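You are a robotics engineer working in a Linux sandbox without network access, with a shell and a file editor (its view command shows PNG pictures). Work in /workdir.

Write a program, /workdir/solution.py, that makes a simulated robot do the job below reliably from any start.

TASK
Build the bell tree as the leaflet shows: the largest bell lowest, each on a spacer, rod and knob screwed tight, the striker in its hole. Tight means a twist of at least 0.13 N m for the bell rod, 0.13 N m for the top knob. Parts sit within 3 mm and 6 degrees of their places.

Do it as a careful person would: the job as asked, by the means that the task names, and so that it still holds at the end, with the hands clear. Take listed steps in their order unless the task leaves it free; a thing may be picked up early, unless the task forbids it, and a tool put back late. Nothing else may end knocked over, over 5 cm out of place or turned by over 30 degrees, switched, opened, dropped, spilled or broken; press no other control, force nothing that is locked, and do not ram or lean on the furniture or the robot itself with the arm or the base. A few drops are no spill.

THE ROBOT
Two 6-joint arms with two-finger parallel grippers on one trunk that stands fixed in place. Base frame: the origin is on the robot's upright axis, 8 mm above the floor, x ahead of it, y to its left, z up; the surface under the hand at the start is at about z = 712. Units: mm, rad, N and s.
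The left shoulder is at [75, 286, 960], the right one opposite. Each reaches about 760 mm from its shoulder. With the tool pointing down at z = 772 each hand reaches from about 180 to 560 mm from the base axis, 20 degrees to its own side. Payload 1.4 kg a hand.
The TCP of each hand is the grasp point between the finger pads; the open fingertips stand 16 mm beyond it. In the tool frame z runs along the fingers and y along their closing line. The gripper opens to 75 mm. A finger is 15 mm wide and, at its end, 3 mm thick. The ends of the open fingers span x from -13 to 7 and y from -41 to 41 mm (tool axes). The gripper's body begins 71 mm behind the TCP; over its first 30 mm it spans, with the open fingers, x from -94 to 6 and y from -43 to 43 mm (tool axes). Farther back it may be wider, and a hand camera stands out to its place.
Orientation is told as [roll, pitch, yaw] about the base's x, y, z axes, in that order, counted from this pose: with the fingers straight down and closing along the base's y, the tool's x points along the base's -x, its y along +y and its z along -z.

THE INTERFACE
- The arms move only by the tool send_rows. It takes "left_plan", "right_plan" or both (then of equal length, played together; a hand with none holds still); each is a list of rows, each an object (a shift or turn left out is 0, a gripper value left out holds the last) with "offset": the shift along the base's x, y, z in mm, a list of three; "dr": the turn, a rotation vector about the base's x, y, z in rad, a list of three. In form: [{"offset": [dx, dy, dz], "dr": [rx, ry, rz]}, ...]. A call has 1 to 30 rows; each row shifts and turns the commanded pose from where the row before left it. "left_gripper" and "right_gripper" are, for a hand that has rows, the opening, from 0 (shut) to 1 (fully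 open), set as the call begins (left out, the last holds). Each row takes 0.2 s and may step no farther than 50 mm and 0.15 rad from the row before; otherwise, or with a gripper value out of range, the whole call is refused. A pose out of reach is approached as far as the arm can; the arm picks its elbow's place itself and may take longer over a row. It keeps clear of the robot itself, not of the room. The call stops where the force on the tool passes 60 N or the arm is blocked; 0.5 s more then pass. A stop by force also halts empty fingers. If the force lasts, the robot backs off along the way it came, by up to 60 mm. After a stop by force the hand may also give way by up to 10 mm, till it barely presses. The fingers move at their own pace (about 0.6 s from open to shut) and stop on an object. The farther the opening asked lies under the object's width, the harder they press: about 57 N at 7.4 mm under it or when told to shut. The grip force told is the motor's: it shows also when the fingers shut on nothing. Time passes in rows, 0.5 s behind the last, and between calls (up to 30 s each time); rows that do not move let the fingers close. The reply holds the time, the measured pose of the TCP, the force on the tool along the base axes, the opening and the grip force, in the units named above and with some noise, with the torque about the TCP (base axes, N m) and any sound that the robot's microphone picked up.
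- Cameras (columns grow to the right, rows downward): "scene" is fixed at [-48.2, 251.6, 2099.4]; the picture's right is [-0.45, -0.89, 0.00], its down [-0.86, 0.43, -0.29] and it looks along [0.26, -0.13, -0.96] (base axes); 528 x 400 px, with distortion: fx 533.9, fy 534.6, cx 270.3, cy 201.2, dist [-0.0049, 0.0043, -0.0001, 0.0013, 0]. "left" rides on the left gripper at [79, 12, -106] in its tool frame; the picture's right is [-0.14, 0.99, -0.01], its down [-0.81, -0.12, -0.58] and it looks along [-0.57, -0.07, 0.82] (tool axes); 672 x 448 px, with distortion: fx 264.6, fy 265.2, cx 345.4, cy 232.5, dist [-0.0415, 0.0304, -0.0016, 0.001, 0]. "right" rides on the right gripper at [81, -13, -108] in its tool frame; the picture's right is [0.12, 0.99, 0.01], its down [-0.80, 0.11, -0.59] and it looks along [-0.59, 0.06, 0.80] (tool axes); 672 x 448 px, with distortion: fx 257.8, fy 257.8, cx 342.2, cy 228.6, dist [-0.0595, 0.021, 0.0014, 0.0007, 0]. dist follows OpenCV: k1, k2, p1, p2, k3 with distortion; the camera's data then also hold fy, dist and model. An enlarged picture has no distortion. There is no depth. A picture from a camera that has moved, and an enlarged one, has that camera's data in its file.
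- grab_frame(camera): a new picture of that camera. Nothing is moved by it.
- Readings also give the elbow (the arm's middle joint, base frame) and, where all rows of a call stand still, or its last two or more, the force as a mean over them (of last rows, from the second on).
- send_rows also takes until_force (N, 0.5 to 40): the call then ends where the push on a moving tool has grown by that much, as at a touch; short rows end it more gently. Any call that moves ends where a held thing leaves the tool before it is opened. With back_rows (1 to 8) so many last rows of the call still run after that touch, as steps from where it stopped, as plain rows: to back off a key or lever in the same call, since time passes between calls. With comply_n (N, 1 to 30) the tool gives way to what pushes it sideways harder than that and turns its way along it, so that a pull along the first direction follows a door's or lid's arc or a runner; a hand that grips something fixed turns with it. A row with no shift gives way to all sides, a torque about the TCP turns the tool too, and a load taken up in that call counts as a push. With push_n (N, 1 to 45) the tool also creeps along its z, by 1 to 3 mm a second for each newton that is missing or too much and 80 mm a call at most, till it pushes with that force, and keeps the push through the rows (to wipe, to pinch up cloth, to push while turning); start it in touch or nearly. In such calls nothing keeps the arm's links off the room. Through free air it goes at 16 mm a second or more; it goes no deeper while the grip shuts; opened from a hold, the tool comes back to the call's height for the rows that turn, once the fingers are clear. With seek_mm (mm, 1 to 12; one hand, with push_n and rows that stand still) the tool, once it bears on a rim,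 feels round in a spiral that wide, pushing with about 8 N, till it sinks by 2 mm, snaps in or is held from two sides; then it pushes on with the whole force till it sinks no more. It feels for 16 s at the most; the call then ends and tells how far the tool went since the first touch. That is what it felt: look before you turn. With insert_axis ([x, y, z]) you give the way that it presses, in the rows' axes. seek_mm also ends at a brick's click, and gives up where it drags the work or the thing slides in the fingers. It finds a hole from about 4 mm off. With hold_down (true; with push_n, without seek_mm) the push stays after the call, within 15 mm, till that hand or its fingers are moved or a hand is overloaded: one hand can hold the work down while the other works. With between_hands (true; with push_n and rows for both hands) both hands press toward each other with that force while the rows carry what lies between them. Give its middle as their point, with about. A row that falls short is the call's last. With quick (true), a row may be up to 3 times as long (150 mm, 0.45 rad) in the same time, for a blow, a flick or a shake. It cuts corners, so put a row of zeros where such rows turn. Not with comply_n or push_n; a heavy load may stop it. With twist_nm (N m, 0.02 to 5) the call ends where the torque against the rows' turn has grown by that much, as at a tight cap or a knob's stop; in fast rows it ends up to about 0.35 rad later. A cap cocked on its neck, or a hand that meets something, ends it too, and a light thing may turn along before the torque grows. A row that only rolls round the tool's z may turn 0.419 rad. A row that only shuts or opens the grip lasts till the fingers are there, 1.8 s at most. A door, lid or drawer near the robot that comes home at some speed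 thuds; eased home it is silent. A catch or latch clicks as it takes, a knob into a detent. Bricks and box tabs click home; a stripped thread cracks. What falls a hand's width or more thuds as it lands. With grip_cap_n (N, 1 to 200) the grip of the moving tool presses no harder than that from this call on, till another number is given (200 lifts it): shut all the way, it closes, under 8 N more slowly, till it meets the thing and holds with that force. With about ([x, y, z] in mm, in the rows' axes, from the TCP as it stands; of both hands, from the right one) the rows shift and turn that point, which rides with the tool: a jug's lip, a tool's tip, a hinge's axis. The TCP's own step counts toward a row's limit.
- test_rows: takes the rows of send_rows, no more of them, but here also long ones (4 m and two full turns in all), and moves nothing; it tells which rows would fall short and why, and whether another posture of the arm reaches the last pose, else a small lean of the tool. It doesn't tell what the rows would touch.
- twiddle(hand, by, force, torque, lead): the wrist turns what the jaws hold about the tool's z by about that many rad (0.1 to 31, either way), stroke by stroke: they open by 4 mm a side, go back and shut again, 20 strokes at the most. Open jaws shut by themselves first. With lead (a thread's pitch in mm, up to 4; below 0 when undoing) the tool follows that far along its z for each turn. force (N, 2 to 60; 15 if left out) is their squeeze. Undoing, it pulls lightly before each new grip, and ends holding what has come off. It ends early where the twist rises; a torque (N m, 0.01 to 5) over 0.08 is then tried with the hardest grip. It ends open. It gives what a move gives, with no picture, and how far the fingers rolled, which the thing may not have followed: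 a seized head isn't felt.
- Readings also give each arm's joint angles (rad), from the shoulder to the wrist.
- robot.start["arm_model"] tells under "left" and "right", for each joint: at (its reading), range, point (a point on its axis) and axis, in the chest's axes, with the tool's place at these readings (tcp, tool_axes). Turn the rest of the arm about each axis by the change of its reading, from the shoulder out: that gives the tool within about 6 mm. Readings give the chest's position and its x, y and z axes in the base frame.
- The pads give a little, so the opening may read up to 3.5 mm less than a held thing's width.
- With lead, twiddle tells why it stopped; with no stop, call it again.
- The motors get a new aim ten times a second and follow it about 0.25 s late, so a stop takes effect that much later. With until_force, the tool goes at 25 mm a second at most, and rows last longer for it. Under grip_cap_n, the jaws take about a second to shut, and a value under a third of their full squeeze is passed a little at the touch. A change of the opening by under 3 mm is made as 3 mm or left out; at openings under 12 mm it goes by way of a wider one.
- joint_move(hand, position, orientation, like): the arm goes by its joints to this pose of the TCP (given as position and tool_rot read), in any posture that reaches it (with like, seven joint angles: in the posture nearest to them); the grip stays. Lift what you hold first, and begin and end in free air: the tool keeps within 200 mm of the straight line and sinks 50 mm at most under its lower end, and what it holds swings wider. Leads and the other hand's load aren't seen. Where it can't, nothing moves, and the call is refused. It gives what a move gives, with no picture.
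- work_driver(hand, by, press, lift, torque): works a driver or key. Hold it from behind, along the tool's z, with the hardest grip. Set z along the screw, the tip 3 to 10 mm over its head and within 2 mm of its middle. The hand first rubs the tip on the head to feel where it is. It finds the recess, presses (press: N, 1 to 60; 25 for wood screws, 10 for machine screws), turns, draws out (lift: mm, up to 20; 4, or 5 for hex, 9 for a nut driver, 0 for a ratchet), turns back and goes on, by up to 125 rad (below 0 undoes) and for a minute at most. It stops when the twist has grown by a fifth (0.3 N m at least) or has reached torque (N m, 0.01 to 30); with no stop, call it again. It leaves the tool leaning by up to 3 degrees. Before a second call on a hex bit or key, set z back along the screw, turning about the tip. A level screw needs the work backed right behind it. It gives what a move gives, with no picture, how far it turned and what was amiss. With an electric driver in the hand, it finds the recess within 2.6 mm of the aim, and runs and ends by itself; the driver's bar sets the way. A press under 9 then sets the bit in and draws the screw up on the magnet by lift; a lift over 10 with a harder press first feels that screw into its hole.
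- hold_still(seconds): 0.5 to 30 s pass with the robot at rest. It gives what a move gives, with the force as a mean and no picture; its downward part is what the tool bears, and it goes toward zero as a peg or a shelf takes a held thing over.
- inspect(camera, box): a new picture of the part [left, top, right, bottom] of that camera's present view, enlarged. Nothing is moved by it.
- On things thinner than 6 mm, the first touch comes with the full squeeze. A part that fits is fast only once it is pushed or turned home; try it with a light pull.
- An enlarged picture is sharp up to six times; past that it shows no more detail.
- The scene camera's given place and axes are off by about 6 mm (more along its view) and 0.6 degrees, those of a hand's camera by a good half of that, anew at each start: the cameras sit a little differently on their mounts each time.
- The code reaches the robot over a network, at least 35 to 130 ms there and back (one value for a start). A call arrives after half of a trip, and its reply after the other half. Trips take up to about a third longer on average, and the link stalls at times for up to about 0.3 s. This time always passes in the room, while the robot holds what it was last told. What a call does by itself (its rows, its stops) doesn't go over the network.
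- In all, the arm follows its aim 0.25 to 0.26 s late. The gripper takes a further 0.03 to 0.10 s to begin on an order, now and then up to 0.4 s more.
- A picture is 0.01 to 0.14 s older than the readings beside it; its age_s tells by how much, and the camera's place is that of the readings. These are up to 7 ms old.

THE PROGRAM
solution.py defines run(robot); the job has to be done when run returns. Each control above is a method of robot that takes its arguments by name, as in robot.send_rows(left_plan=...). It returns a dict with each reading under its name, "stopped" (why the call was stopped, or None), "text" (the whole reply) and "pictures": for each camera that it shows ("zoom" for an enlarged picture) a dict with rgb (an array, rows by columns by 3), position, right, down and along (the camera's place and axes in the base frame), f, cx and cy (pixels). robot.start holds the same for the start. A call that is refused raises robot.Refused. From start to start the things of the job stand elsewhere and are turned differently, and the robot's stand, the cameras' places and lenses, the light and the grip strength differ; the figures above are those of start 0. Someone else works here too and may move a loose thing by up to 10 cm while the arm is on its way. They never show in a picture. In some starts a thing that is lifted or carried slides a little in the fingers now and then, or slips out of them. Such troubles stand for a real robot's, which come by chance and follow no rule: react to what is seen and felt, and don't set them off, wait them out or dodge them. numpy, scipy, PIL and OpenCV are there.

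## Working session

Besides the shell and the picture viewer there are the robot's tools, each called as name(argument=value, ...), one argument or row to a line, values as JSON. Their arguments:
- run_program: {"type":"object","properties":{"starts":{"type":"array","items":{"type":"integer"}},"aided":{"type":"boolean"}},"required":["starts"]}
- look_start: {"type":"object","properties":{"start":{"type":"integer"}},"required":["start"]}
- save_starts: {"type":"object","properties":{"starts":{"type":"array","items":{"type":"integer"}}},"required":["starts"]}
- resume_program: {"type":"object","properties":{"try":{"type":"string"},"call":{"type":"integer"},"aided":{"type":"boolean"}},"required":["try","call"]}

Start 0 reads:
time_s: 0.0
left_position: [264.1, 64.0, 984.6]
left_tool_rot: [-0.012, 0.005, 0.0]
left_contact_force: [0.2, 0.2, 0.3]
left_moment: [0.01, 0.04, 0.0]
left_opening: 75.0
left_grasp_force: 0.1
left_joint angles: [0.754, 0.265, 0.0, 1.506, 1.367, 1.559, 0.754]
left_elbow: [125.1, 239.0, 1214.9]
right_position: [373.8, -222.7, 947.5]
right_tool_rot: [0.004, 0.007, -0.002]
right_contact_force: [0.6, -0.4, 0.8]
right_moment: [0.03, -0.02, -0.01]
right_opening: 75.0
right_grasp_force: 0.1
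right_joint angles: [0.209, 0.372, 0.0, 1.513, 1.262, 1.566, 0.211]
right_elbow: [173.0, -276.0, 1205.9]
chest position: [-0.1, 0.1, 960.0]
chest axes: [[1.0, 0.0, 0.0], [0.0, 1.0, 0.0], [0.0, 0.0, 1.0]]
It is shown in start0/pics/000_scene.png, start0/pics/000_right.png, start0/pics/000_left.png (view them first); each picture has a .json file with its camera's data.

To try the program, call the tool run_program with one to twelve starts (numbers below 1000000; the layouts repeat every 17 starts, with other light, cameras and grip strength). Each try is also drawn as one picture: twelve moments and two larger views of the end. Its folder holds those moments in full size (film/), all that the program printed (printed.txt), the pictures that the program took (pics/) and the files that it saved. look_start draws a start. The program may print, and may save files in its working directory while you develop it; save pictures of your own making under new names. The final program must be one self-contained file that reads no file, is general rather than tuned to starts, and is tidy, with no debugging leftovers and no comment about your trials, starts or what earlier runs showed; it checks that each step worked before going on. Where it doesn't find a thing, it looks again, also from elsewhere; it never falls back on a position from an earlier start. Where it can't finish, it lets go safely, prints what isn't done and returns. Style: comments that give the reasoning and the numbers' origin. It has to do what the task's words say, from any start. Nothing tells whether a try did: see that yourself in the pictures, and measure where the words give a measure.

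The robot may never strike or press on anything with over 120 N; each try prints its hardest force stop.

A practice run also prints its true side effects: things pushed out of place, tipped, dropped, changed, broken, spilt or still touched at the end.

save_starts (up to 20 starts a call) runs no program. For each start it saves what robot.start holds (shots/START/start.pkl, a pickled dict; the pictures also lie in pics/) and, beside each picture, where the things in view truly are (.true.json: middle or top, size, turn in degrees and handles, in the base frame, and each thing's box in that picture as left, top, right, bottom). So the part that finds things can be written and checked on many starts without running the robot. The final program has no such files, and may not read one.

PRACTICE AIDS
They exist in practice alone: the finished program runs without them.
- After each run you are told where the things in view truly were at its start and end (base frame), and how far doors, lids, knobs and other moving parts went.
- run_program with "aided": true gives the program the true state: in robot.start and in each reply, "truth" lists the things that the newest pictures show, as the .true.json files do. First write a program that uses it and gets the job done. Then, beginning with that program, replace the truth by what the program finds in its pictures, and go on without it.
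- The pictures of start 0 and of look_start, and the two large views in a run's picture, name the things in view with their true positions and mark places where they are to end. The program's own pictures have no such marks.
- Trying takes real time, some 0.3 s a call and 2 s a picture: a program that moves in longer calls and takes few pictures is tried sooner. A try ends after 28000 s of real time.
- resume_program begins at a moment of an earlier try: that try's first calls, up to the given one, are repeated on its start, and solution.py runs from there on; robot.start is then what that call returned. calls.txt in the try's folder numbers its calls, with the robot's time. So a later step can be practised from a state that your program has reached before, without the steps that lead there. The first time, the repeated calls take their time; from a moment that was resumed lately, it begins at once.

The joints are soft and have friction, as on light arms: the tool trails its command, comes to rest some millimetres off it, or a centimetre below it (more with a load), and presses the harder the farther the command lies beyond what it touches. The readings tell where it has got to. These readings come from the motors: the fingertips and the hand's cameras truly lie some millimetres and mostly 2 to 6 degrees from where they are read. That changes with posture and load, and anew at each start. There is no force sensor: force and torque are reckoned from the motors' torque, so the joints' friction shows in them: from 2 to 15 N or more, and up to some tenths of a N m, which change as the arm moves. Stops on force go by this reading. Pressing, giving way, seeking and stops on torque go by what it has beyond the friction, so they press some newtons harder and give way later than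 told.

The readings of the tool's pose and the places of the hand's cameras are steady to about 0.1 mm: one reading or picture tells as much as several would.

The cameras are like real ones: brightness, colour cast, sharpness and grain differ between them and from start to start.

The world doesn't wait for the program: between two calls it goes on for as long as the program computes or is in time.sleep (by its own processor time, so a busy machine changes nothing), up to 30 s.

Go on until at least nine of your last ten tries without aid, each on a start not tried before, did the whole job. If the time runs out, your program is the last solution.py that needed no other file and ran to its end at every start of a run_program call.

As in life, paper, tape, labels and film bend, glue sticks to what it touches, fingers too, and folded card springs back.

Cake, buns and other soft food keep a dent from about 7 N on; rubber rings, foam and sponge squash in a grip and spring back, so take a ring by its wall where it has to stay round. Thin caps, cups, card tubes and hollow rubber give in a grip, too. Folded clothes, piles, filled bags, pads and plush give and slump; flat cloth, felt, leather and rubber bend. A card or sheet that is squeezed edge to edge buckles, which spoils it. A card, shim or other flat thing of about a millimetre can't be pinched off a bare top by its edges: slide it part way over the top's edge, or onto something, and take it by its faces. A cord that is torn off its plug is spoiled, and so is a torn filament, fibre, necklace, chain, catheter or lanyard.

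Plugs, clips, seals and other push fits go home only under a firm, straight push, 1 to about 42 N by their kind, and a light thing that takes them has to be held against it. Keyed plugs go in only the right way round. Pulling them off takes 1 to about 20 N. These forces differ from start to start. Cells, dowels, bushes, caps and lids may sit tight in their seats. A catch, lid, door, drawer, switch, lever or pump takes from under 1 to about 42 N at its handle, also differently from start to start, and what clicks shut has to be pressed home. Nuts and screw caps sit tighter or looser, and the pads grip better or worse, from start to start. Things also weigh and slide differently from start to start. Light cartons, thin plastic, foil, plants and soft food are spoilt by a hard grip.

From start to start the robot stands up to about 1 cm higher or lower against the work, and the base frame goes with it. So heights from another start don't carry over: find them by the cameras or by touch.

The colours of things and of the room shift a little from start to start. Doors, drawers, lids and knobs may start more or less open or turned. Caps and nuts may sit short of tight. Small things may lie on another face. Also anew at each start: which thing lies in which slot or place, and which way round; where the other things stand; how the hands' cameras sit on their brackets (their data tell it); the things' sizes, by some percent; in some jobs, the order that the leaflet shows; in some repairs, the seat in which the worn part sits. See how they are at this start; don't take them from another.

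```bash
cd /workdir; ls -laR . | head -50; cat start0/pics/*.json; nproc; free -g; python3 -c "import cv2, scipy, numpy; print(cv2.__version__, scipy.__version__, numpy.__version__)"
```

```text
.:
total 16
drwxr-xr-x  4 agent agent 4096 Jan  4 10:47 .
drwxr-xr-x 22 root  root  4096 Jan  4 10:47 ..
drwxr-xr-x  2 agent agent 4096 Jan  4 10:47 pics
drwxr-xr-x  3 agent agent 4096 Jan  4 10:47 start0

./pics:
total 8
drwxr-xr-x 2 agent agent 4096 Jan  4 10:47 .
drwxr-xr-x 4 agent agent 4096 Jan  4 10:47 ..

./start0:
total 12
drwxr-xr-x 3 agent agent 4096 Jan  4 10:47 .
drwxr-xr-x 4 agent agent 4096 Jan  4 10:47 ..
drwxr-xr-x 2 agent agent 4096 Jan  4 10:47 pics

./start0/pics:
total 1132
drwxr-xr-x 2 agent agent   4096 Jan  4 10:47 .
drwxr-xr-x 3 agent agent   4096 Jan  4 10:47 ..
-rw-r--r-- 1 agent agent    274 Jan  1  1970 000_left.json
-rw-r--r-- 1 agent agent 360724 Jan  1  1970 000_left.png
-rw-r--r-- 1 agent agent    275 Jan  1  1970 000_right.json
-rw-r--r-- 1 agent agent 448973 Jan  1  1970 000_right.png
-rw-r--r-- 1 agent agent    273 Jan  1  1970 000_scene.json
-rw-r--r-- 1 agent agent 322111 Jan  1  1970 000_scene.png
{"position": [186.2, 76.8, 1090.3], "right": [0.1369, 0.9906, -0.004], "down": [0.8117, -0.1099, 0.5736], "along": [0.5677, -0.0818, -0.8192], "f": 264.6, "cx": 345.4, "cy": 232.5, "fy": 265.2, "dist": [-0.0415, 0.0304, -0.0016, 0.001, 0], "model": "radial", "age_s": 0.038}{"position": [294.1, -237.0, 1056.7], "right": [-0.1203, 0.9927, -0.0107], "down": [0.8002, 0.1034, 0.5908], "along": [0.5876, 0.0625, -0.8068], "f": 257.8, "cx": 342.2, "cy": 228.6, "fy": 257.8, "dist": [-0.0595, 0.021, 0.0014, 0.0007, 0], "model": "radial", "age_s": 0.034}{"position": [-48.2, 251.6, 2099.4], "right": [-0.448, -0.894, 0.0], "down": [-0.856, 0.4289, -0.2885], "along":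 [0.2579, -0.1293, -0.9575], "f": 533.9, "cx": 270.3, "cy": 201.2, "fy": 534.6, "dist": [-0.0049, 0.0043, -0.0001, 0.0013, 0], "model": "radial", "age_s": 0.069}2
               total        used        free      shared  buff/cache   available
Mem:               3           0           3           0           0           3
Swap:              0           0           0
4.12.0 1.16.1 2.3.5
```

View /workdir/start0/pics/000_scene.png

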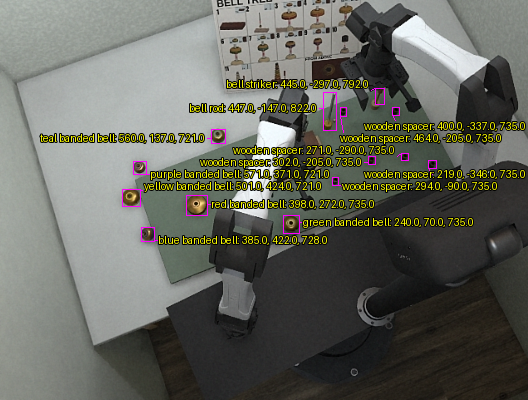

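View /workdir/start0/pics/000_right.png

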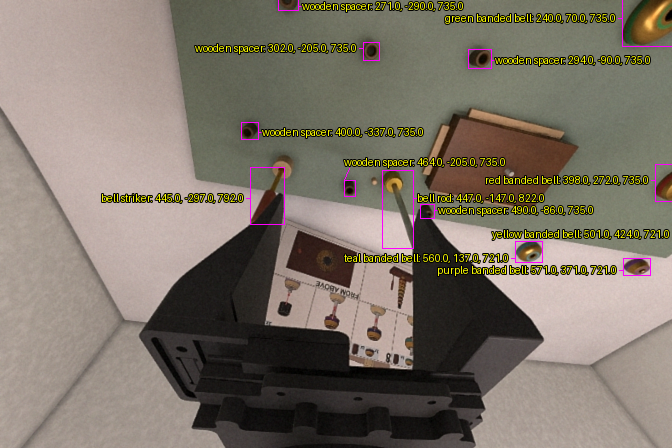

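View /workdir/start0/pics/000_left.png

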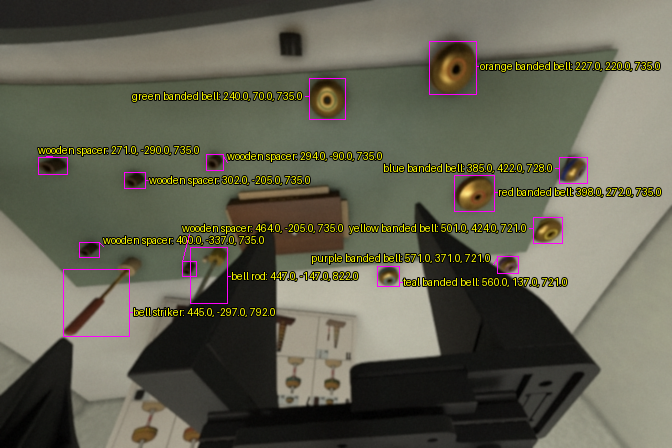

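save_starts(
  starts=[0,1,2,3,4,5,6,7,8,9,10,11,12,13,14,15,16],
)

```text
shots/0: start.pkl, pics/000_scene.true.json, pics/000_right.true.json, pics/000_left.true.json
shots/1: start.pkl, pics/000_scene.true.json, pics/000_right.true.json, pics/000_left.true.json
shots/2: start.pkl, pics/000_scene.true.json, pics/000_right.true.json, pics/000_left.true.json
shots/3: start.pkl, pics/000_scene.true.json, pics/000_right.true.json, pics/000_left.true.json
shots/4: start.pkl, pics/000_scene.true.json, pics/000_right.true.json, pics/000_left.true.json
shots/5: start.pkl, pics/000_scene.true.json, pics/000_right.true.json, pics/000_left.true.json
shots/6: start.pkl, pics/000_scene.true.json, pics/000_right.true.json, pics/000_left.true.json
shots/7: start.pkl, pics/000_scene.true.json, pics/000_right.true.json, pics/000_left.true.json
shots/8: start.pkl, pics/000_scene.true.json, pics/000_right.true.json, pics/000_left.true.json
shots/9: start.pkl, pics/000_scene.true.json, pics/000_right.true.json, pics/000_left.true.json
shots/10: start.pkl, pics/000_scene.true.json, pics/000_right.true.json, pics/000_left.true.json
shots/11: start.pkl, pics/000_scene.true.json, pics/000_right.true.json, pics/000_left.true.json
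shots/12: start.pkl, pics/000_scene.true.json, pics/000_right.true.json, pics/000_left.true.json
shots/13: start.pkl, pics/000_scene.true.json, pics/000_right.true.json, pics/000_left.true.json
shots/14: start.pkl, pics/000_scene.true.json, pics/000_right.true.json, pics/000_left.true.json
shots/15: start.pkl, pics/000_scene.true.json, pics/000_right.true.json, pics/000_left.true.json
shots/16: start.pkl, pics/000_scene.true.json, pics/000_right.true.json, pics/000_left.true.json
```

look_start(
  start=1,
)

```text
time_s: 0.0
left_position: [303.5, 139.2, 996.0]
left_tool_rot: [-0.007, 0.001, 0.002]
left_contact_force: [-0.4, 0.4, -0.7]
left_moment: [-0.02, 0.03, 0.0]
left_opening: 75.0
left_grasp_force: 0.2
left_joint angles: [0.506, 0.22, 0.0, 1.517, 1.403, 1.564, 0.508]
left_elbow: [128.1, 262.1, 1218.0]
right_position: [253.9, -97.1, 1003.5]
right_tool_rot: [0.003, 0.003, 0.003]
right_contact_force: [0.1, 0.5, 0.1]
right_moment: [-0.01, 0.02, -0.01]
right_opening: 75.0
right_grasp_force: 0.1
right_joint angles: [0.703, 0.159, 0.0, 1.56, 1.424, 1.566, 0.7]
right_elbow: [106.9, -260.2, 1220.9]
chest position: [-0.0, 0.2, 960.0]
chest axes: [[1.0, 0.0003, 0.0], [-0.0003, 1.0, 0.0], [0.0, 0.0, 1.0]]
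head pan, tilt: [0.387, 1.115]
pictures: runs/002_start1/pics/000_scene.png, runs/002_start1/pics/000_right.png, runs/002_start1/pics/000_left.png
```

```bash
cd /workdir; ls -R shots/0 runs; for c in scene right left; do python3 -m json.tool --compact shots/0/pics/000_$c.true.json; done; python3 -c "
import pickle
d=pickle.load(open('shots/0/start.pkl','rb'))
for k,v in d.items():
    if k=='pictures':
        for c,p in v.items(): print(c,{a:(b.shape if a=='rgb' else b) for a,b in p.items()})
    else: print(k,v)
"
```

```text
runs:
002_start1

runs/002_start1:
pics

runs/002_start1/pics:
000_left.json
000_left.png
000_right.json
000_right.png
000_scene.json
000_scene.png

shots/0:
pics
start.pkl

shots/0/pics:
000_left.json
000_left.png
000_left.true.json
000_right.json
000_right.png
000_right.true.json
000_scene.json
000_scene.png
000_scene.true.json
{"time_s":0.0,"things":[{"name":"wooden spacer","centre":[400.0,-337.0,735.0],"size":[15.0,15.0,19.0],"yaw":26.0,"tilt":0,"foot_top_z":[726.0,745.0],"box":[392,107,399,115]},{"name":"red banded bell","centre":[398.0,272.0,735.0],"size":[55.0,55.0,18.0],"yaw":-94.0,"tilt":0,"foot_top_z":[726.0,744.0],"box":[186,195,207,215]},{"name":"wooden spacer","centre":[464.0,-205.0,735.0],"size":[15.0,15.0,19.0],"yaw":94.0,"tilt":0,"foot_top_z":[726.0,745.0],"box":[340,107,346,116]},{"name":"orange banded bell","centre":[227.0,220.0,735.0],"size":[52.0,52.0,18.0],"yaw":5.0,"tilt":0,"foot_top_z":[726.0,744.0]},{"name":"wooden spacer","centre":[271.0,-290.0,735.0],"size":[15.0,15.0,19.0],"yaw":55.0,"tilt":0,"foot_top_z":[726.0,745.0],"box":[401,153,408,160]},{"name":"yellow banded bell","centre":[501.0,424.0,721.0],"size":[48.0,48.0,18.0],"yaw":139.0,"tilt":0,"foot_top_z":[712.0,730.0],"box":[122,189,140,206]},{"name":"wooden spacer","centre":[219.0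,-346.0,735.0],"size":[15.0,15.0,19.0],"yaw":-160.0,"tilt":0,"foot_top_z":[726.0,745.0],"box":[428,160,436,168]},{"name":"green banded bell","centre":[240.0,70.0,735.0],"size":[44.0,44.0,18.0],"yaw":165.0,"tilt":0,"foot_top_z":[726.0,744.0],"box":[283,215,299,233]},{"name":"wooden spacer","centre":[490.0,-86.0,735.0],"size":[15.0,15.0,19.0],"yaw":108.0,"tilt":0,"foot_top_z":[726.0,745.0]},{"name":"teal banded bell","centre":[560.0,137.0,721.0],"size":[40.0,40.0,18.0],"yaw":-21.0,"tilt":0,"foot_top_z":[712.0,730.0],"box":[211,129,225,143]},{"name":"wooden spacer","centre":[302.0,-205.0,735.0],"size":[15.0,15.0,19.0],"yaw":-177.0,"tilt":0,"foot_top_z":[726.0,745.0],"box":[368,156,375,164]},{"name":"blue banded bell","centre":[385.0,422.0,728.0],"size":[36.0,36.0,18.0],"yaw":-179.0,"tilt":26,"foot_top_z":[712.0,745.0],"box":[141,227,154,241]},{"name":"wooden spacer","centre":[294.0,-90.0,735.0],"size":[15.0,15.0,19.0],"yaw":-145.0,"tilt":0,"foot_top_z":[726.0,745.0],"box":[332,177,338,185]},{"name":"purple banded bell","centre":[571.0,371.0,721.0],"size":[32.0,32.0,18.0],"yaw":101.0,"tilt":0,"foot_top_z":[712.0,730.0],"box":[133,161,146,174]},{"name":"bell striker","centre":[445.0,-297.0,792.0],"size":[13.0,13.0,134.0],"yaw":-94.0,"tilt":2,"foot_top_z":[725.0,860.0],"box":[375,88,384,104]},{"name":"bell rod","centre":[447.0,-147.0,822.0],"size":[25.0,25.0,192.0],"yaw":-145.0,"tilt":0,"foot_top_z":[726.0,918.0],"box":[323,92,336,130]}]}
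{"time_s":0.0,"things":[{"name":"wooden spacer","centre":[400.0,-337.0,735.0],"size":[15.0,15.0,19.0],"yaw":26.0,"tilt":0,"foot_top_z":[726.0,745.0],"box":[241,122,258,139]},{"name":"red banded bell","centre":[398.0,272.0,735.0],"size":[55.0,55.0,18.0],"yaw":-94.0,"tilt":0,"foot_top_z":[726.0,744.0],"box":[655,164,691,201]},{"name":"wooden spacer","centre":[464.0,-205.0,735.0],"size":[15.0,15.0,19.0],"yaw":94.0,"tilt":0,"foot_top_z":[726.0,745.0],"box":[344,180,355,196]},{"name":"orange banded bell","centre":[227.0,220.0,735.0],"size":[52.0,52.0,18.0],"yaw":5.0,"tilt":0,"foot_top_z":[726.0,744.0]},{"name":"wooden spacer","centre":[271.0,-290.0,735.0],"size":[15.0,15.0,19.0],"yaw":55.0,"tilt":0,"foot_top_z":[726.0,745.0],"box":[278,-2,298,10]},{"name":"yellow banded bell","centre":[501.0,424.0,721.0],"size":[48.0,48.0,18.0],"yaw":139.0,"tilt":0,"foot_top_z":[712.0,730.0],"box":[679,242,691,253]},{"name":"wooden spacer","centre":[219.0,-346.0,735.0],"size":[15.0,15.0,19.0],"yaw":-160.0,"tilt":0,"foot_top_z":[726.0,745.0]},{"name":"green banded bell","centre":[240.0,70.0,735.0],"size":[44.0,44.0,18.0],"yaw":165.0,"tilt":0,"foot_top_z":[726.0,744.0],"box":[622,-11,702,46]},{"name":"wooden spacer","centre":[490.0,-86.0,735.0],"size":[15.0,15.0,19.0],"yaw":108.0,"tilt":0,"foot_top_z":[726.0,745.0],"box":[420,204,434,218]},{"name":"teal banded bell","centre":[560.0,137.0,721.0],"size":[40.0,40.0,18.0],"yaw":-21.0,"tilt":0,"foot_top_z":[712.0,730.0],"box":[515,241,542,262]},{"name":"wooden spacer","centre":[302.0,-205.0,735.0],"size":[15.0,15.0,19.0],"yaw":-177.0,"tilt":0,"foot_top_z":[726.0,745.0],"box":[363,42,379,60]},{"name":"blue banded bell","centre":[385.0,422.0,728.0],"size":[36.0,36.0,18.0],"yaw":-179.0,"tilt":26,"foot_top_z":[712.0,745.0]},{"name":"wooden spacer","centre":[294.0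,-90.0,735.0],"size":[15.0,15.0,19.0],"yaw":-145.0,"tilt":0,"foot_top_z":[726.0,745.0],"box":[468,49,491,68]},{"name":"purple banded bell","centre":[571.0,371.0,721.0],"size":[32.0,32.0,18.0],"yaw":101.0,"tilt":0,"foot_top_z":[712.0,730.0],"box":[623,258,650,275]},{"name":"bell striker","centre":[445.0,-297.0,792.0],"size":[13.0,13.0,134.0],"yaw":-94.0,"tilt":2,"foot_top_z":[725.0,860.0],"box":[250,167,284,224]},{"name":"bell rod","centre":[447.0,-147.0,822.0],"size":[25.0,25.0,192.0],"yaw":-145.0,"tilt":0,"foot_top_z":[726.0,918.0],"box":[382,170,413,248]}]}
{"time_s":0.0,"things":[{"name":"wooden spacer","centre":[400.0,-337.0,735.0],"size":[15.0,15.0,19.0],"yaw":26.0,"tilt":0,"foot_top_z":[726.0,745.0],"box":[79,242,99,257]},{"name":"red banded bell","centre":[398.0,272.0,735.0],"size":[55.0,55.0,18.0],"yaw":-94.0,"tilt":0,"foot_top_z":[726.0,744.0],"box":[454,175,494,211]},{"name":"wooden spacer","centre":[464.0,-205.0,735.0],"size":[15.0,15.0,19.0],"yaw":94.0,"tilt":0,"foot_top_z":[726.0,745.0],"box":[182,261,196,276]},{"name":"orange banded bell","centre":[227.0,220.0,735.0],"size":[52.0,52.0,18.0],"yaw":5.0,"tilt":0,"foot_top_z":[726.0,744.0],"box":[429,41,476,94]},{"name":"wooden spacer","centre":[271.0,-290.0,735.0],"size":[15.0,15.0,19.0],"yaw":55.0,"tilt":0,"foot_top_z":[726.0,745.0],"box":[38,157,67,174]},{"name":"yellow banded bell","centre":[501.0,424.0,721.0],"size":[48.0,48.0,18.0],"yaw":139.0,"tilt":0,"foot_top_z":[712.0,730.0],"box":[533,217,562,243]},{"name":"wooden spacer","centre":[219.0,-346.0,735.0],"size":[15.0,15.0,19.0],"yaw":-160.0,"tilt":0,"foot_top_z":[726.0,745.0]},{"name":"green banded bell","centre":[240.0,70.0,735.0],"size":[44.0,44.0,18.0],"yaw":165.0,"tilt":0,"foot_top_z":[726.0,744.0],"box":[309,78,345,119]},{"name":"wooden spacer","centre":[490.0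,-86.0,735.0],"size":[15.0,15.0,19.0],"yaw":108.0,"tilt":0,"foot_top_z":[726.0,745.0]},{"name":"teal banded bell","centre":[560.0,137.0,721.0],"size":[40.0,40.0,18.0],"yaw":-21.0,"tilt":0,"foot_top_z":[712.0,730.0],"box":[377,266,399,286]},{"name":"wooden spacer","centre":[302.0,-205.0,735.0],"size":[15.0,15.0,19.0],"yaw":-177.0,"tilt":0,"foot_top_z":[726.0,745.0],"box":[124,172,145,188]},{"name":"blue banded bell","centre":[385.0,422.0,728.0],"size":[36.0,36.0,18.0],"yaw":-179.0,"tilt":26,"foot_top_z":[712.0,745.0],"box":[559,157,587,183]},{"name":"wooden spacer","centre":[294.0,-90.0,735.0],"size":[15.0,15.0,19.0],"yaw":-145.0,"tilt":0,"foot_top_z":[726.0,745.0],"box":[206,154,223,170]},{"name":"purple banded bell","centre":[571.0,371.0,721.0],"size":[32.0,32.0,18.0],"yaw":101.0,"tilt":0,"foot_top_z":[712.0,730.0],"box":[497,256,518,273]},{"name":"bell striker","centre":[445.0,-297.0,792.0],"size":[13.0,13.0,134.0],"yaw":-94.0,"tilt":2,"foot_top_z":[725.0,860.0],"box":[63,269,129,336]},{"name":"bell rod","centre":[447.0,-147.0,822.0],"size":[25.0,25.0,192.0],"yaw":-145.0,"tilt":0,"foot_top_z":[726.0,918.0],"box":[190,247,227,303]}]}
stopped None
text time_s: 0.0
left_position: [264.1, 64.0, 984.6]
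left_tool_rot: [-0.012, 0.005, 0.0]
left_contact_force: [0.2, 0.2, 0.3]
left_moment: [0.01, 0.04, 0.0]
left_opening: 75.0
left_grasp_force: 0.1
left_joint angles: [0.754, 0.265, 0.0, 1.506, 1.367, 1.559, 0.754]
left_elbow: [125.1, 239.0, 1214.9]
right_position: [373.8, -222.7, 947.5]
right_tool_rot: [0.004, 0.007, -0.002]
right_contact_force: [0.6, -0.4, 0.8]
right_moment: [0.03, -0.02, -0.01]
right_opening: 75.0
right_grasp_force: 0.1
right_joint angles: [0.209, 0.372, 0.0, 1.513, 1.262, 1.566, 0.211]
right_elbow: [173.0, -276.0, 1205.9]
chest position: [-0.1, 0.1, 960.0]
chest axes: [[1.0, 0.0, 0.0], [0.0, 1.0, 0.0], [0.0, 0.0, 1.0]]
time_s 0.0
left_position [264.1, 64.0, 984.6]
left_tool_rot [-0.012, 0.005, 0.0]
left_contact_force [0.2, 0.2, 0.3]
left_moment [0.01, 0.04, 0.0]
left_opening 75.0
left_grasp_force 0.1
left_joint angles [0.754, 0.265, 0.0, 1.506, 1.367, 1.559, 0.754]
left_elbow [125.1, 239.0, 1214.9]
right_position [373.8, -222.7, 947.5]
right_tool_rot [0.004, 0.007, -0.002]
right_contact_force [0.6, -0.4, 0.8]
right_moment [0.03, -0.02, -0.01]
right_opening 75.0
right_grasp_force 0.1
right_joint angles [0.209, 0.372, 0.0, 1.513, 1.262, 1.566, 0.211]
right_elbow [173.0, -276.0, 1205.9]
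chest position [-0.1, 0.1, 960.0]
chest axes [[1.0, 0.0, 0.0], [0.0, 1.0, 0.0], [0.0, 0.0, 1.0]]
scene {'position': array([ -48.2,  251.6, 2099.4]), 'right': array([-0.448, -0.894,  0.   ]), 'down': array([-0.856 ,  0.4289, -0.2885]), 'along': array([ 0.2579, -0.1293, -0.9575]), 'f': 533.9, 'cx': 270.3, 'cy': 201.2, 'fy': 534.6, 'dist': array([-0.0049,  0.0043, -0.0001,  0.0013,  0.    ]), 'model': 'radial', 'age_s': 0.069, 'rgb': (400, 528, 3)}
right {'position': array([ 294.1, -237. , 1056.7]), 'right': array([-0.1203,  0.9927, -0.0107]), 'down': array([0.8002, 0.1034, 0.5908]), 'along': array([ 0.5876,  0.0625, -0.8068]), 'f': 257.8, 'cx': 342.2, 'cy': 228.6, 'fy': 257.8, 'dist': array([-0.0595,  0.021 ,  0.0014,  0.0007,  0.    ]), 'model': 'radial', 'age_s': 0.034, 'rgb': (448, 672, 3)}
left {'position': array([ 186.2,   76.8, 1090.3]), 'right': array([ 0.1369,  0.9906, -0.004 ]), 'down': array([ 0.8117, -0.1099,  0.5736]), 'along': array([ 0.5677, -0.0818, -0.8192]), 'f': 264.6, 'cx': 345.4, 'cy': 232.5, 'fy': 265.2, 'dist': array([-0.0415,  0.0304, -0.0016,  0.001 ,  0.    ]), 'model': 'radial', 'age_s': 0.038, 'rgb': (448, 672, 3)}
arm_model {'left': {'at': [0.75468, 0.26581, 0.0, 1.5057, 1.36607, 1.5584, 0.75451], 'range': [[-2.58309, 3.01942], [-1.53589, 2.05949], [0.0, 0.0], [0.03491, 3.05433], [-1.53589, 1.53589], [0.03491, 3.10669], [-2.05949, 2.05949]], 'point': [[60.0, 300.0, -40.9], [74.6, 286.3, 0.0], [74.6, 286.3, 0.0], [125.1, 238.8, 254.7], [308.7, 66.1, 264.7], [337.7, 38.9, 190.8], [308.7, 65.5, 155.4]], 'axis': [[0.0, 0.0, -1.0], [0.6851, 0.7285, 0.0], [0.0, 0.0, 0.0], [0.6851, 0.7285, 0.0], [0.6851, 0.7285, 0.0], [0.7285, -0.6851, 0.004], [0.0056, 0.0117, 0.9999]], 'slides': [False, False, False, False, False, False, False], 'tcp': [264.0, 64.0, 24.6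], 'tool_axes': [[-1.0, 0.0004, 0.0056], [0.0003, 0.9999, -0.0117], [-0.0056, -0.0117, -0.9999]]}, 'right': {'at': [0.21014, 0.37123, 0.0, 1.5139, 1.26205, 1.56608, 0.21188], 'range': [[-2.58309, 3.01942], [-1.53589, 2.05949], [0.0, 0.0], [0.03491, 3.05433], [-1.53589, 1.53589], [0.03491, 3.10669], [-2.05949, 2.05949]], 'point': [[60.0, -300.0, -40.9], [79.6, -295.8, 0.0], [79.6, -295.8, 0.0], [173.2, -275.8, 246.0], [419.2, -223.3, 227.3], [457.5, -215.2, 153.1], [418.6, -223.3, 118.0]], 'axis': [[0.0, 0.0, 1.0], [-0.2087, 0.978, 0.0], [0.0, 0.0, 0.0], [-0.2087, 0.978, 0.0], [-0.2087, 0.978, 0.0], [-0.978, -0.2087, 0.0055], [-0.0064, 0.0034, -1.0]], 'slides': [False, False, False, False, False, False, False], 'tcp': [373.8, -222.8, -12.7], 'tool_axes': [[-1.0, 0.0017, 0.0064], [0.0017, 1.0, 0.0034], [-0.0064, 0.0034, -1.0]]}}
```

View /workdir/runs/002_start1/pics/000_scene.png

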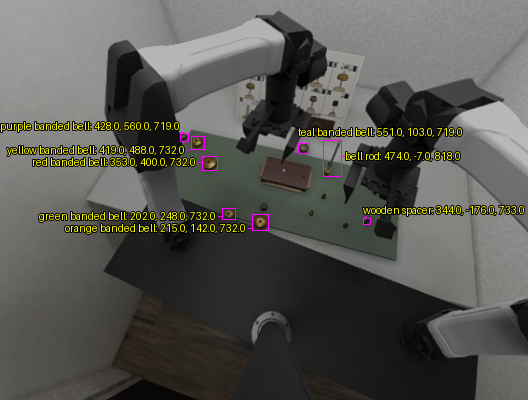

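```bash
cd /workdir; mkdir -p tools my; cat > tools/overview.py <<'E'
import pickle, json, numpy as np, cv2
ims=[]
for s in range(17):
    d=pickle.load(open(f'shots/{s}/start.pkl','rb'))
    p=d['pictures']['scene']
    print(s,'scene',p['position'],p['along'],p['f'],p['rgb'].shape,'L',d['left_position'],'R',d['right_position'],[ (k,d['pictures'][k]['rgb'].shape,d['pictures'][k]['f']) for k in ('left','right')], [k for k in d if 'head' in k])
    im=cv2.resize(p['rgb'],(528,400))[:,:,::-1].copy(); cv2.putText(im,str(s),(5,25),0,1,(0,255,255),2); ims.append(im)
ims.append(ims[0]*0)
for k in range(2):
    cv2.imwrite(f'my/ov{k}.png',np.vstack([np.hstack(ims[k*9+r*3:k*9+r*3+3]) for r in range(3)]))
for s in range(17):
    th={}
    for c in ('scene','left','right'):
        for t in json.load(open(f'shots/{s}/pics/000_{c}.true.json'))['things']:
            th[(t['name'],tuple(t['centre']))]=t
    print('---',s)
    print('; '.join(f"{t['name'].replace(' banded bell','').replace('wooden ','')} {[int(x) for x in t['centre']]} {int(t['size'][0])}x{int(t['size'][2])}"+(f" tilt{t['tilt']}" if t['tilt'] else '') for k,t in sorted(th.items())))
E
python3 tools/overview.py
```

```text
0 scene [ -48.2  251.6 2099.4] [ 0.2579 -0.1293 -0.9575] 533.9 (400, 528, 3) L [264.1, 64.0, 984.6] R [373.8, -222.7, 947.5] [('left', (448, 672, 3), 264.6), ('right', (448, 672, 3), 257.8)] []
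1 scene [  13.9   24.5 1480. ] [ 0.4077  0.1667 -0.8978] 237.5 (400, 528, 3) L [303.5, 139.2, 996.0] R [253.9, -97.1, 1003.5] [('left', (448, 672, 3), 342.3), ('right', (448, 672, 3), 242.7)] ['head pan, tilt']
2 scene [ 160.3  259.8 1790.7] [ 0.1428 -0.2742 -0.951 ] 470.5 (400, 528, 3) L [287.1, 423.6, 955.8] R [322.5, -224.2, 958.0] [('left', (448, 672, 3), 307.0), ('right', (448, 672, 3), 241.6)] []
3 scene [ 189.3   32.4 1822.3] [ 0.1782  0.0203 -0.9838] 342.1 (400, 528, 3) L [313.1, 113.4, 963.8] R [331.4, -213.8, 963.5] [('left', (448, 672, 3), 327.0), ('right', (448, 672, 3), 247.6)] []
4 scene [  23.3    3.5 1484.3] [ 0.4975  0.0251 -0.8671] 221.8 (400, 528, 3) L [270.0, 44.8, 947.6] R [324.9, -223.0, 947.0] [('left', (448, 672, 3), 329.8), ('right', (448, 672, 3), 270.7)] ['head pan, tilt']
5 scene [2.0490e+02 1.1000e+00 1.7689e+03] [ 0.1098  0.1518 -0.9823] 482.7 (400, 528, 3) L [334.3, 209.1, 980.1] R [266.7, -58.9, 1008.4] [('left', (448, 672, 3), 256.1), ('right', (448, 672, 3), 258.3)] []
6 scene [  22.     2.8 1483. ] [ 0.4814  0.0194 -0.8763] 269.9 (400, 528, 3) L [304.2, 139.1, 957.5] R [304.6, -137.1, 957.4] [('left', (448, 672, 3), 309.9), ('right', (448, 672, 3), 256.8)] ['head pan, tilt']
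7 scene [  88.9  -85.8 1869.3] [ 0.227   0.0658 -0.9717] 378.5 (400, 528, 3) L [302.0, 141.4, 982.3] R [264.5, -462.3, 1010.9] [('left', (448, 672, 3), 232.0), ('right', (448, 672, 3), 260.4)] []
8 scene [  60.7 -120.9 1858.2] [ 0.29    0.1611 -0.9434] 503.8 (400, 528, 3) L [260.8, 77.8, 1002.8] R [253.1, -472.3, 947.9] [('left', (448, 672, 3), 226.2), ('right', (448, 672, 3), 238.0)] []
9 scene [ 283.   345.1 1714.8] [ 0.088  -0.2527 -0.9635] 368.4 (400, 528, 3) L [306.2, 134.3, 989.1] R [382.8, -190.1, 945.7] [('left', (448, 672, 3), 257.9), ('right', (448, 672, 3), 233.9)] []
10 scene [ -50.5  244.6 1771.3] [ 0.3434 -0.1795 -0.9219] 503.4 (400, 528, 3) L [279.1, 435.9, 956.4] R [330.7, -214.6, 986.8] [('left', (448, 672, 3), 212.6), ('right', (448, 672, 3), 239.7)] []
11 scene [  16.9   13.9 1479.7] [ 0.4267  0.0937 -0.8995] 238.6 (400, 528, 3) L [271.2, 43.9, 947.7] R [281.5, -178.3, 1016.8] [('left', (448, 672, 3), 274.5), ('right', (448, 672, 3), 238.3)] ['head pan, tilt']
12 scene [  17.4   16.8 1480.8] [ 0.4365  0.1162 -0.8922] 270.6 (400, 528, 3) L [303.7, 138.0, 977.2] R [305.7, -129.3, 953.6] [('left', (448, 672, 3), 247.4), ('right', (448, 672, 3), 245.2)] ['head pan, tilt']
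13 scene [  10.9   65.3 1751.7] [ 0.4297 -0.023  -0.9027] 517.1 (400, 528, 3) L [305.2, 387.3, 957.9] R [283.7, -273.1, 960.1] [('left', (448, 672, 3), 303.6), ('right', (448, 672, 3), 258.8)] []
14 scene [  17.9   22.6 1482.7] [ 0.4513  0.1593 -0.8781] 254.3 (400, 528, 3) L [354.1, 175.0, 958.4] R [318.3, -98.9, 958.1] [('left', (448, 672, 3), 256.0), ('right', (448, 672, 3), 273.0)] ['head pan, tilt']
15 scene [  70.  -142.7 2207.9] [ 0.1932  0.0965 -0.9764] 472.0 (400, 528, 3) L [261.3, 75.7, 1001.7] R [343.5, -195.7, 961.2] [('left', (448, 672, 3), 230.0), ('right', (448, 672, 3), 299.2)] []
16 scene [ 204.4   77.  1801.7] [ 0.0994  0.0322 -0.9945] 406.8 (400, 528, 3) L [321.2, 89.0, 956.3] R [330.4, -215.7, 977.6] [('left', (448, 672, 3), 255.6), ('right', (448, 672, 3), 270.1)] []
--- 0
bell rod [447, -147, 822] 25x192; bell striker [445, -297, 792] 13x134 tilt2; blue [385, 422, 728] 36x18 tilt26; green [240, 70, 735] 44x18; orange [227, 220, 735] 52x18; purple [571, 371, 721] 32x18; red [398, 272, 735] 55x18; teal [560, 137, 721] 40x18; spacer [219, -346, 735] 15x19; spacer [271, -290, 735] 15x19; spacer [294, -90, 735] 15x19; spacer [302, -205, 735] 15x19; spacer [400, -337, 735] 15x19; spacer [464, -205, 735] 15x19; spacer [490, -86, 735] 15x19; yellow [501, 424, 721] 48x18
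--- 1
bell rod [474, -7, 818] 24x189; bell striker [500, -140, 789] 13x131 tilt2; blue [273, 538, 726] 36x18 tilt27; green [202, 248, 732] 43x18; orange [215, 142, 732] 51x18; purple [428, 560, 719] 32x18; red [353, 400, 732] 54x18; teal [551, 103, 719] 39x18; spacer [305, -3, 733] 15x19; spacer [306, -117, 733] 15x19; spacer [344, -176, 733] 15x19; spacer [350, -262, 733] 15x19; spacer [378, -23, 733] 15x19; spacer [458, -183, 733] 15x19; spacer [509, -9, 733] 15x19; yellow [419, 488, 732] 47x18
--- 2
bell rod [449, -152, 831] 24x190; bell striker [464, -274, 802] 13x132 tilt2; blue [394, 373, 745] 36x18; green [236, -15, 745] 43x18; orange [232, 127, 742] 51x18 tilt26; purple [524, 39, 745] 32x18; red [424, 285, 745] 55x18; teal [566, 98, 732] 39x18; spacer [240, -188, 745] 15x19; spacer [278, -343, 745] 15x19; spacer [306, -245, 745] 15x19; spacer [307, -98, 745] 15x19; spacer [411, -276, 745] 15x19; spacer [450, -384, 745] 15x19; spacer [473, -310, 745] 15x19; yellow [605, 309, 732] 47x18
--- 3
bell rod [493, -185, 841] 26x201; bell striker [486, -298, 810] 14x139 tilt2; blue [394, 387, 750] 38x19; green [344, -35, 750] 46x19; orange [248, 138, 750] 54x19; purple [579, 160, 742] 34x19 tilt26; red [389, 445, 747] 58x19 tilt25; teal [416, 122, 750] 42x19; spacer [235, -137, 751] 16x20; spacer [235, -64, 751] 16x20; spacer [295, -124, 751] 16x20; spacer [441, -358, 751] 16x20; spacer [454, -133, 751] 16x20; spacer [509, -231, 751] 16x20; spacer [562, -171, 734] 16x20 tilt90; yellow [573, 430, 744] 50x19 tilt21
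--- 4
bell rod [469, -132, 821] 25x193; bell striker [488, -283, 792] 13x134 tilt2; blue [236, 189, 734] 36x18; green [243, 30, 734] 44x18; orange [311, 155, 734] 52x18; purple [499, 97, 734] 33x18; red [385, 282, 734] 56x18; teal [558, 222, 720] 40x18; spacer [234, -324, 734] 15x19; spacer [239, -103, 734] 15x19; spacer [272, -198, 734] 15x19; spacer [371, -362, 734] 15x19; spacer [410, -369, 734] 15x19; spacer [419, -241, 734] 15x19; spacer [550, -134, 718] 15x19 tilt90; yellow [460, 365, 734] 48x18
--- 5
bell rod [553, -64, 834] 26x199; bell striker [560, -166, 804] 14x138 tilt2; blue [362, 488, 744] 37x19; green [365, 207, 744] 45x19; orange [230, 325, 741] 53x19 tilt25; purple [499, 403, 744] 34x19; red [288, 100, 744] 57x19; teal [539, 238, 744] 41x19; spacer [281, 11, 745] 16x20; spacer [363, 58, 745] 16x20; spacer [440, -253, 745] 16x20; spacer [501, -220, 745] 16x20; spacer [514, -13, 745] 16x20; spacer [591, -127, 745] 16x20; spacer [605, -12, 731] 16x20; yellow [592, 388, 730] 49x19
--- 6
bell rod [524, -89, 829] 24x187; bell striker [532, -235, 800] 13x130 tilt2; blue [434, 464, 731] 35x18; green [442, 151, 744] 43x18; orange [275, 308, 744] 50x18; purple [506, 474, 731] 32x18; red [259, 221, 740] 54x18 tilt21; teal [596, 307, 731] 39x18; spacer [323, -70, 744] 15x19; spacer [392, -340, 744] 15x19; spacer [397, -135, 744] 15x19; spacer [430, -144, 744] 15x19; spacer [454, -346, 744] 15x19; spacer [513, -319, 744] 15x19; spacer [580, -31, 731] 15x19; yellow [508, 393, 744] 46x18
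--- 7
bell rod [473, -107, 824] 25x192; bell striker [455, -253, 795] 13x133 tilt2; blue [260, 226, 737] 36x18; green [271, 92, 737] 44x18; orange [264, 323, 737] 51x18; purple [516, 100, 737] 32x18; red [429, 316, 737] 55x18; teal [570, 459, 724] 40x18; spacer [235, -230, 738] 15x19; spacer [276, -300, 738] 15x19; spacer [388, -303, 738] 15x19; spacer [444, -306, 738] 15x19; spacer [455, -141, 738] 15x19; spacer [504, -131, 738] 15x19; spacer [547, -26, 725] 15x19; yellow [499, 466, 730] 48x18 tilt17
--- 8
bell rod [521, -103, 827] 26x199; bell striker [521, -233, 797] 14x138 tilt2; blue [415, 485, 737] 37x19; green [283, 305, 737] 45x19; orange [272, 175, 737] 53x19; purple [622, 107, 723] 33x19; red [441, 351, 737] 57x19; teal [601, 177, 723] 41x19; spacer [296, -164, 738] 16x20; spacer [317, -75, 738] 16x20; spacer [398, -193, 738] 16x20; spacer [410, -236, 738] 16x20; spacer [533, -54, 738] 16x20; spacer [561, -127, 738] 16x20; spacer [583, -233, 724] 16x20; yellow [570, 504, 731] 49x19 tilt20
--- 9
bell rod [512, -191, 820] 25x190; bell striker [505, -296, 790] 13x132 tilt2; blue [437, 355, 733] 36x18; green [271, 113, 729] 43x18 tilt26; orange [306, 249, 733] 51x18; purple [648, 258, 720] 32x18; red [467, 267, 733] 55x18; teal [530, 409, 728] 40x18 tilt25; spacer [289, -205, 734] 15x19; spacer [326, -127, 734] 15x19; spacer [357, -219, 734] 15x19; spacer [357, -126, 734] 15x19; spacer [375, -63, 734] 15x19; spacer [493, -231, 734] 15x19; spacer [494, -131, 734] 15x19; yellow [549, 340, 733] 47x18
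--- 10
bell rod [477, -43, 832] 25x193; bell striker [486, -195, 802] 13x134 tilt2; blue [327, 206, 744] 36x18; green [187, 331, 740] 44x18 tilt26; orange [230, 126, 744] 52x18; purple [537, 335, 731] 32x18; red [356, 527, 731] 55x18; teal [543, 133, 731] 40x18; spacer [222, -92, 745] 15x19; spacer [276, -310, 745] 15x19; spacer [345, -221, 745] 15x19; spacer [432, -219, 745] 15x19; spacer [456, -149, 745] 15x19; spacer [504, 22, 745] 15x19; spacer [516, -18, 745] 15x19; yellow [544, 425, 731] 48x18
--- 11
bell rod [513, -144, 818] 24x186; bell striker [510, -248, 790] 13x129 tilt2; blue [292, 439, 721] 35x18; green [323, 265, 734] 42x18; orange [330, 113, 734] 50x18; purple [489, 289, 734] 31x18; red [250, 246, 734] 54x18; teal [411, 138, 734] 39x18; spacer [241, -190, 721] 15x18; spacer [268, -297, 734] 15x18; spacer [271, -60, 734] 15x18; spacer [295, -201, 734] 15x18; spacer [340, -166, 734] 15x18; spacer [444, -141, 734] 15x18; spacer [476, -317, 734] 15x18; yellow [576, 284, 721] 46x18
--- 12
bell rod [481, -28, 828] 25x192; bell striker [515, -171, 798] 13x133 tilt2; blue [316, 458, 741] 36x18; green [192, 284, 737] 44x18 tilt28; orange [262, 177, 741] 51x18; purple [464, 221, 741] 32x18; red [364, 378, 741] 55x18; teal [499, 185, 741] 40x18; spacer [253, -40, 741] 15x19; spacer [309, -228, 741] 15x19; spacer [340, -40, 741] 15x19; spacer [343, -125, 741] 15x19; spacer [384, -35, 741] 15x19; spacer [448, -247, 741] 15x19; spacer [505, -93, 741] 15x19; yellow [357, 537, 728] 48x18
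--- 13
bell rod [496, -217, 836] 25x196; bell striker [517, -329, 806] 14x136 tilt2; blue [386, 73, 747] 37x18; green [414, 400, 742] 45x18 tilt23; orange [271, -32, 747] 52x18; purple [631, 275, 734] 33x18; red [448, 248, 747] 56x18; teal [593, -56, 740] 41x18 tilt21; top knob [312, 64, 749] 25x21; spacer [266, -353, 748] 16x19; spacer [301, -104, 748] 16x19; spacer [304, -185, 748] 16x19; spacer [336, -134, 748] 16x19; spacer [488, -257, 748] 16x19; spacer [539, -247, 748] 16x19; yellow [528, 398, 741] 49x18 tilt21
--- 14
bell rod [509, -67, 833] 25x195; bell striker [497, -174, 803] 14x135 tilt2; blue [360, 551, 739] 37x18 tilt30; green [537, 151, 745] 44x18; orange [257, 272, 745] 52x18; purple [593, 483, 731] 33x18; red [432, 400, 745] 56x18; teal [609, 368, 731] 41x18; spacer [260, -46, 745] 15x19; spacer [295, -204, 745] 15x19; spacer [343, -252, 745] 15x19; spacer [343, -12, 745] 15x19; spacer [403, -97, 745] 15x19; spacer [446, -93, 745] 15x19; spacer [515, -213, 745] 15x19; yellow [333, 155, 745] 48x18
--- 15
bell rod [531, -161, 838] 26x198; bell striker [546, -274, 807] 14x138 tilt2; blue [395, 392, 748] 37x19; green [285, 214, 748] 45x19; orange [384, 465, 741] 53x19 tilt16; purple [609, 24, 734] 33x19; red [332, 93, 748] 57x19; teal [551, 466, 741] 41x19 tilt21; spacer [291, -331, 748] 16x20; spacer [385, -344, 748] 16x20; spacer [441, -323, 748] 16x20; spacer [513, -359, 748] 16x20; spacer [561, -46, 748] 16x20; spacer [576, -345, 748] 16x20; spacer [587, -147, 748] 16x20; yellow [568, 107, 748] 49x19
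--- 16
bell rod [481, -86, 829] 25x191; bell striker [475, -192, 800] 13x133 tilt2; blue [234, 236, 736] 36x18 tilt28; green [536, 52, 743] 44x18; orange [332, 35, 743] 51x18; purple [562, 125, 729] 32x18; red [392, 539, 729] 55x18; teal [266, 68, 743] 40x18; spacer [239, -200, 743] 15x19; spacer [271, -73, 743] 15x19; spacer [314, -168, 743] 15x19; spacer [361, -262, 743] 15x19; spacer [414, -160, 743] 15x19; spacer [433, -230, 743] 15x19; spacer [500, -229, 743] 15x19; yellow [605, 336, 729] 47x18
```

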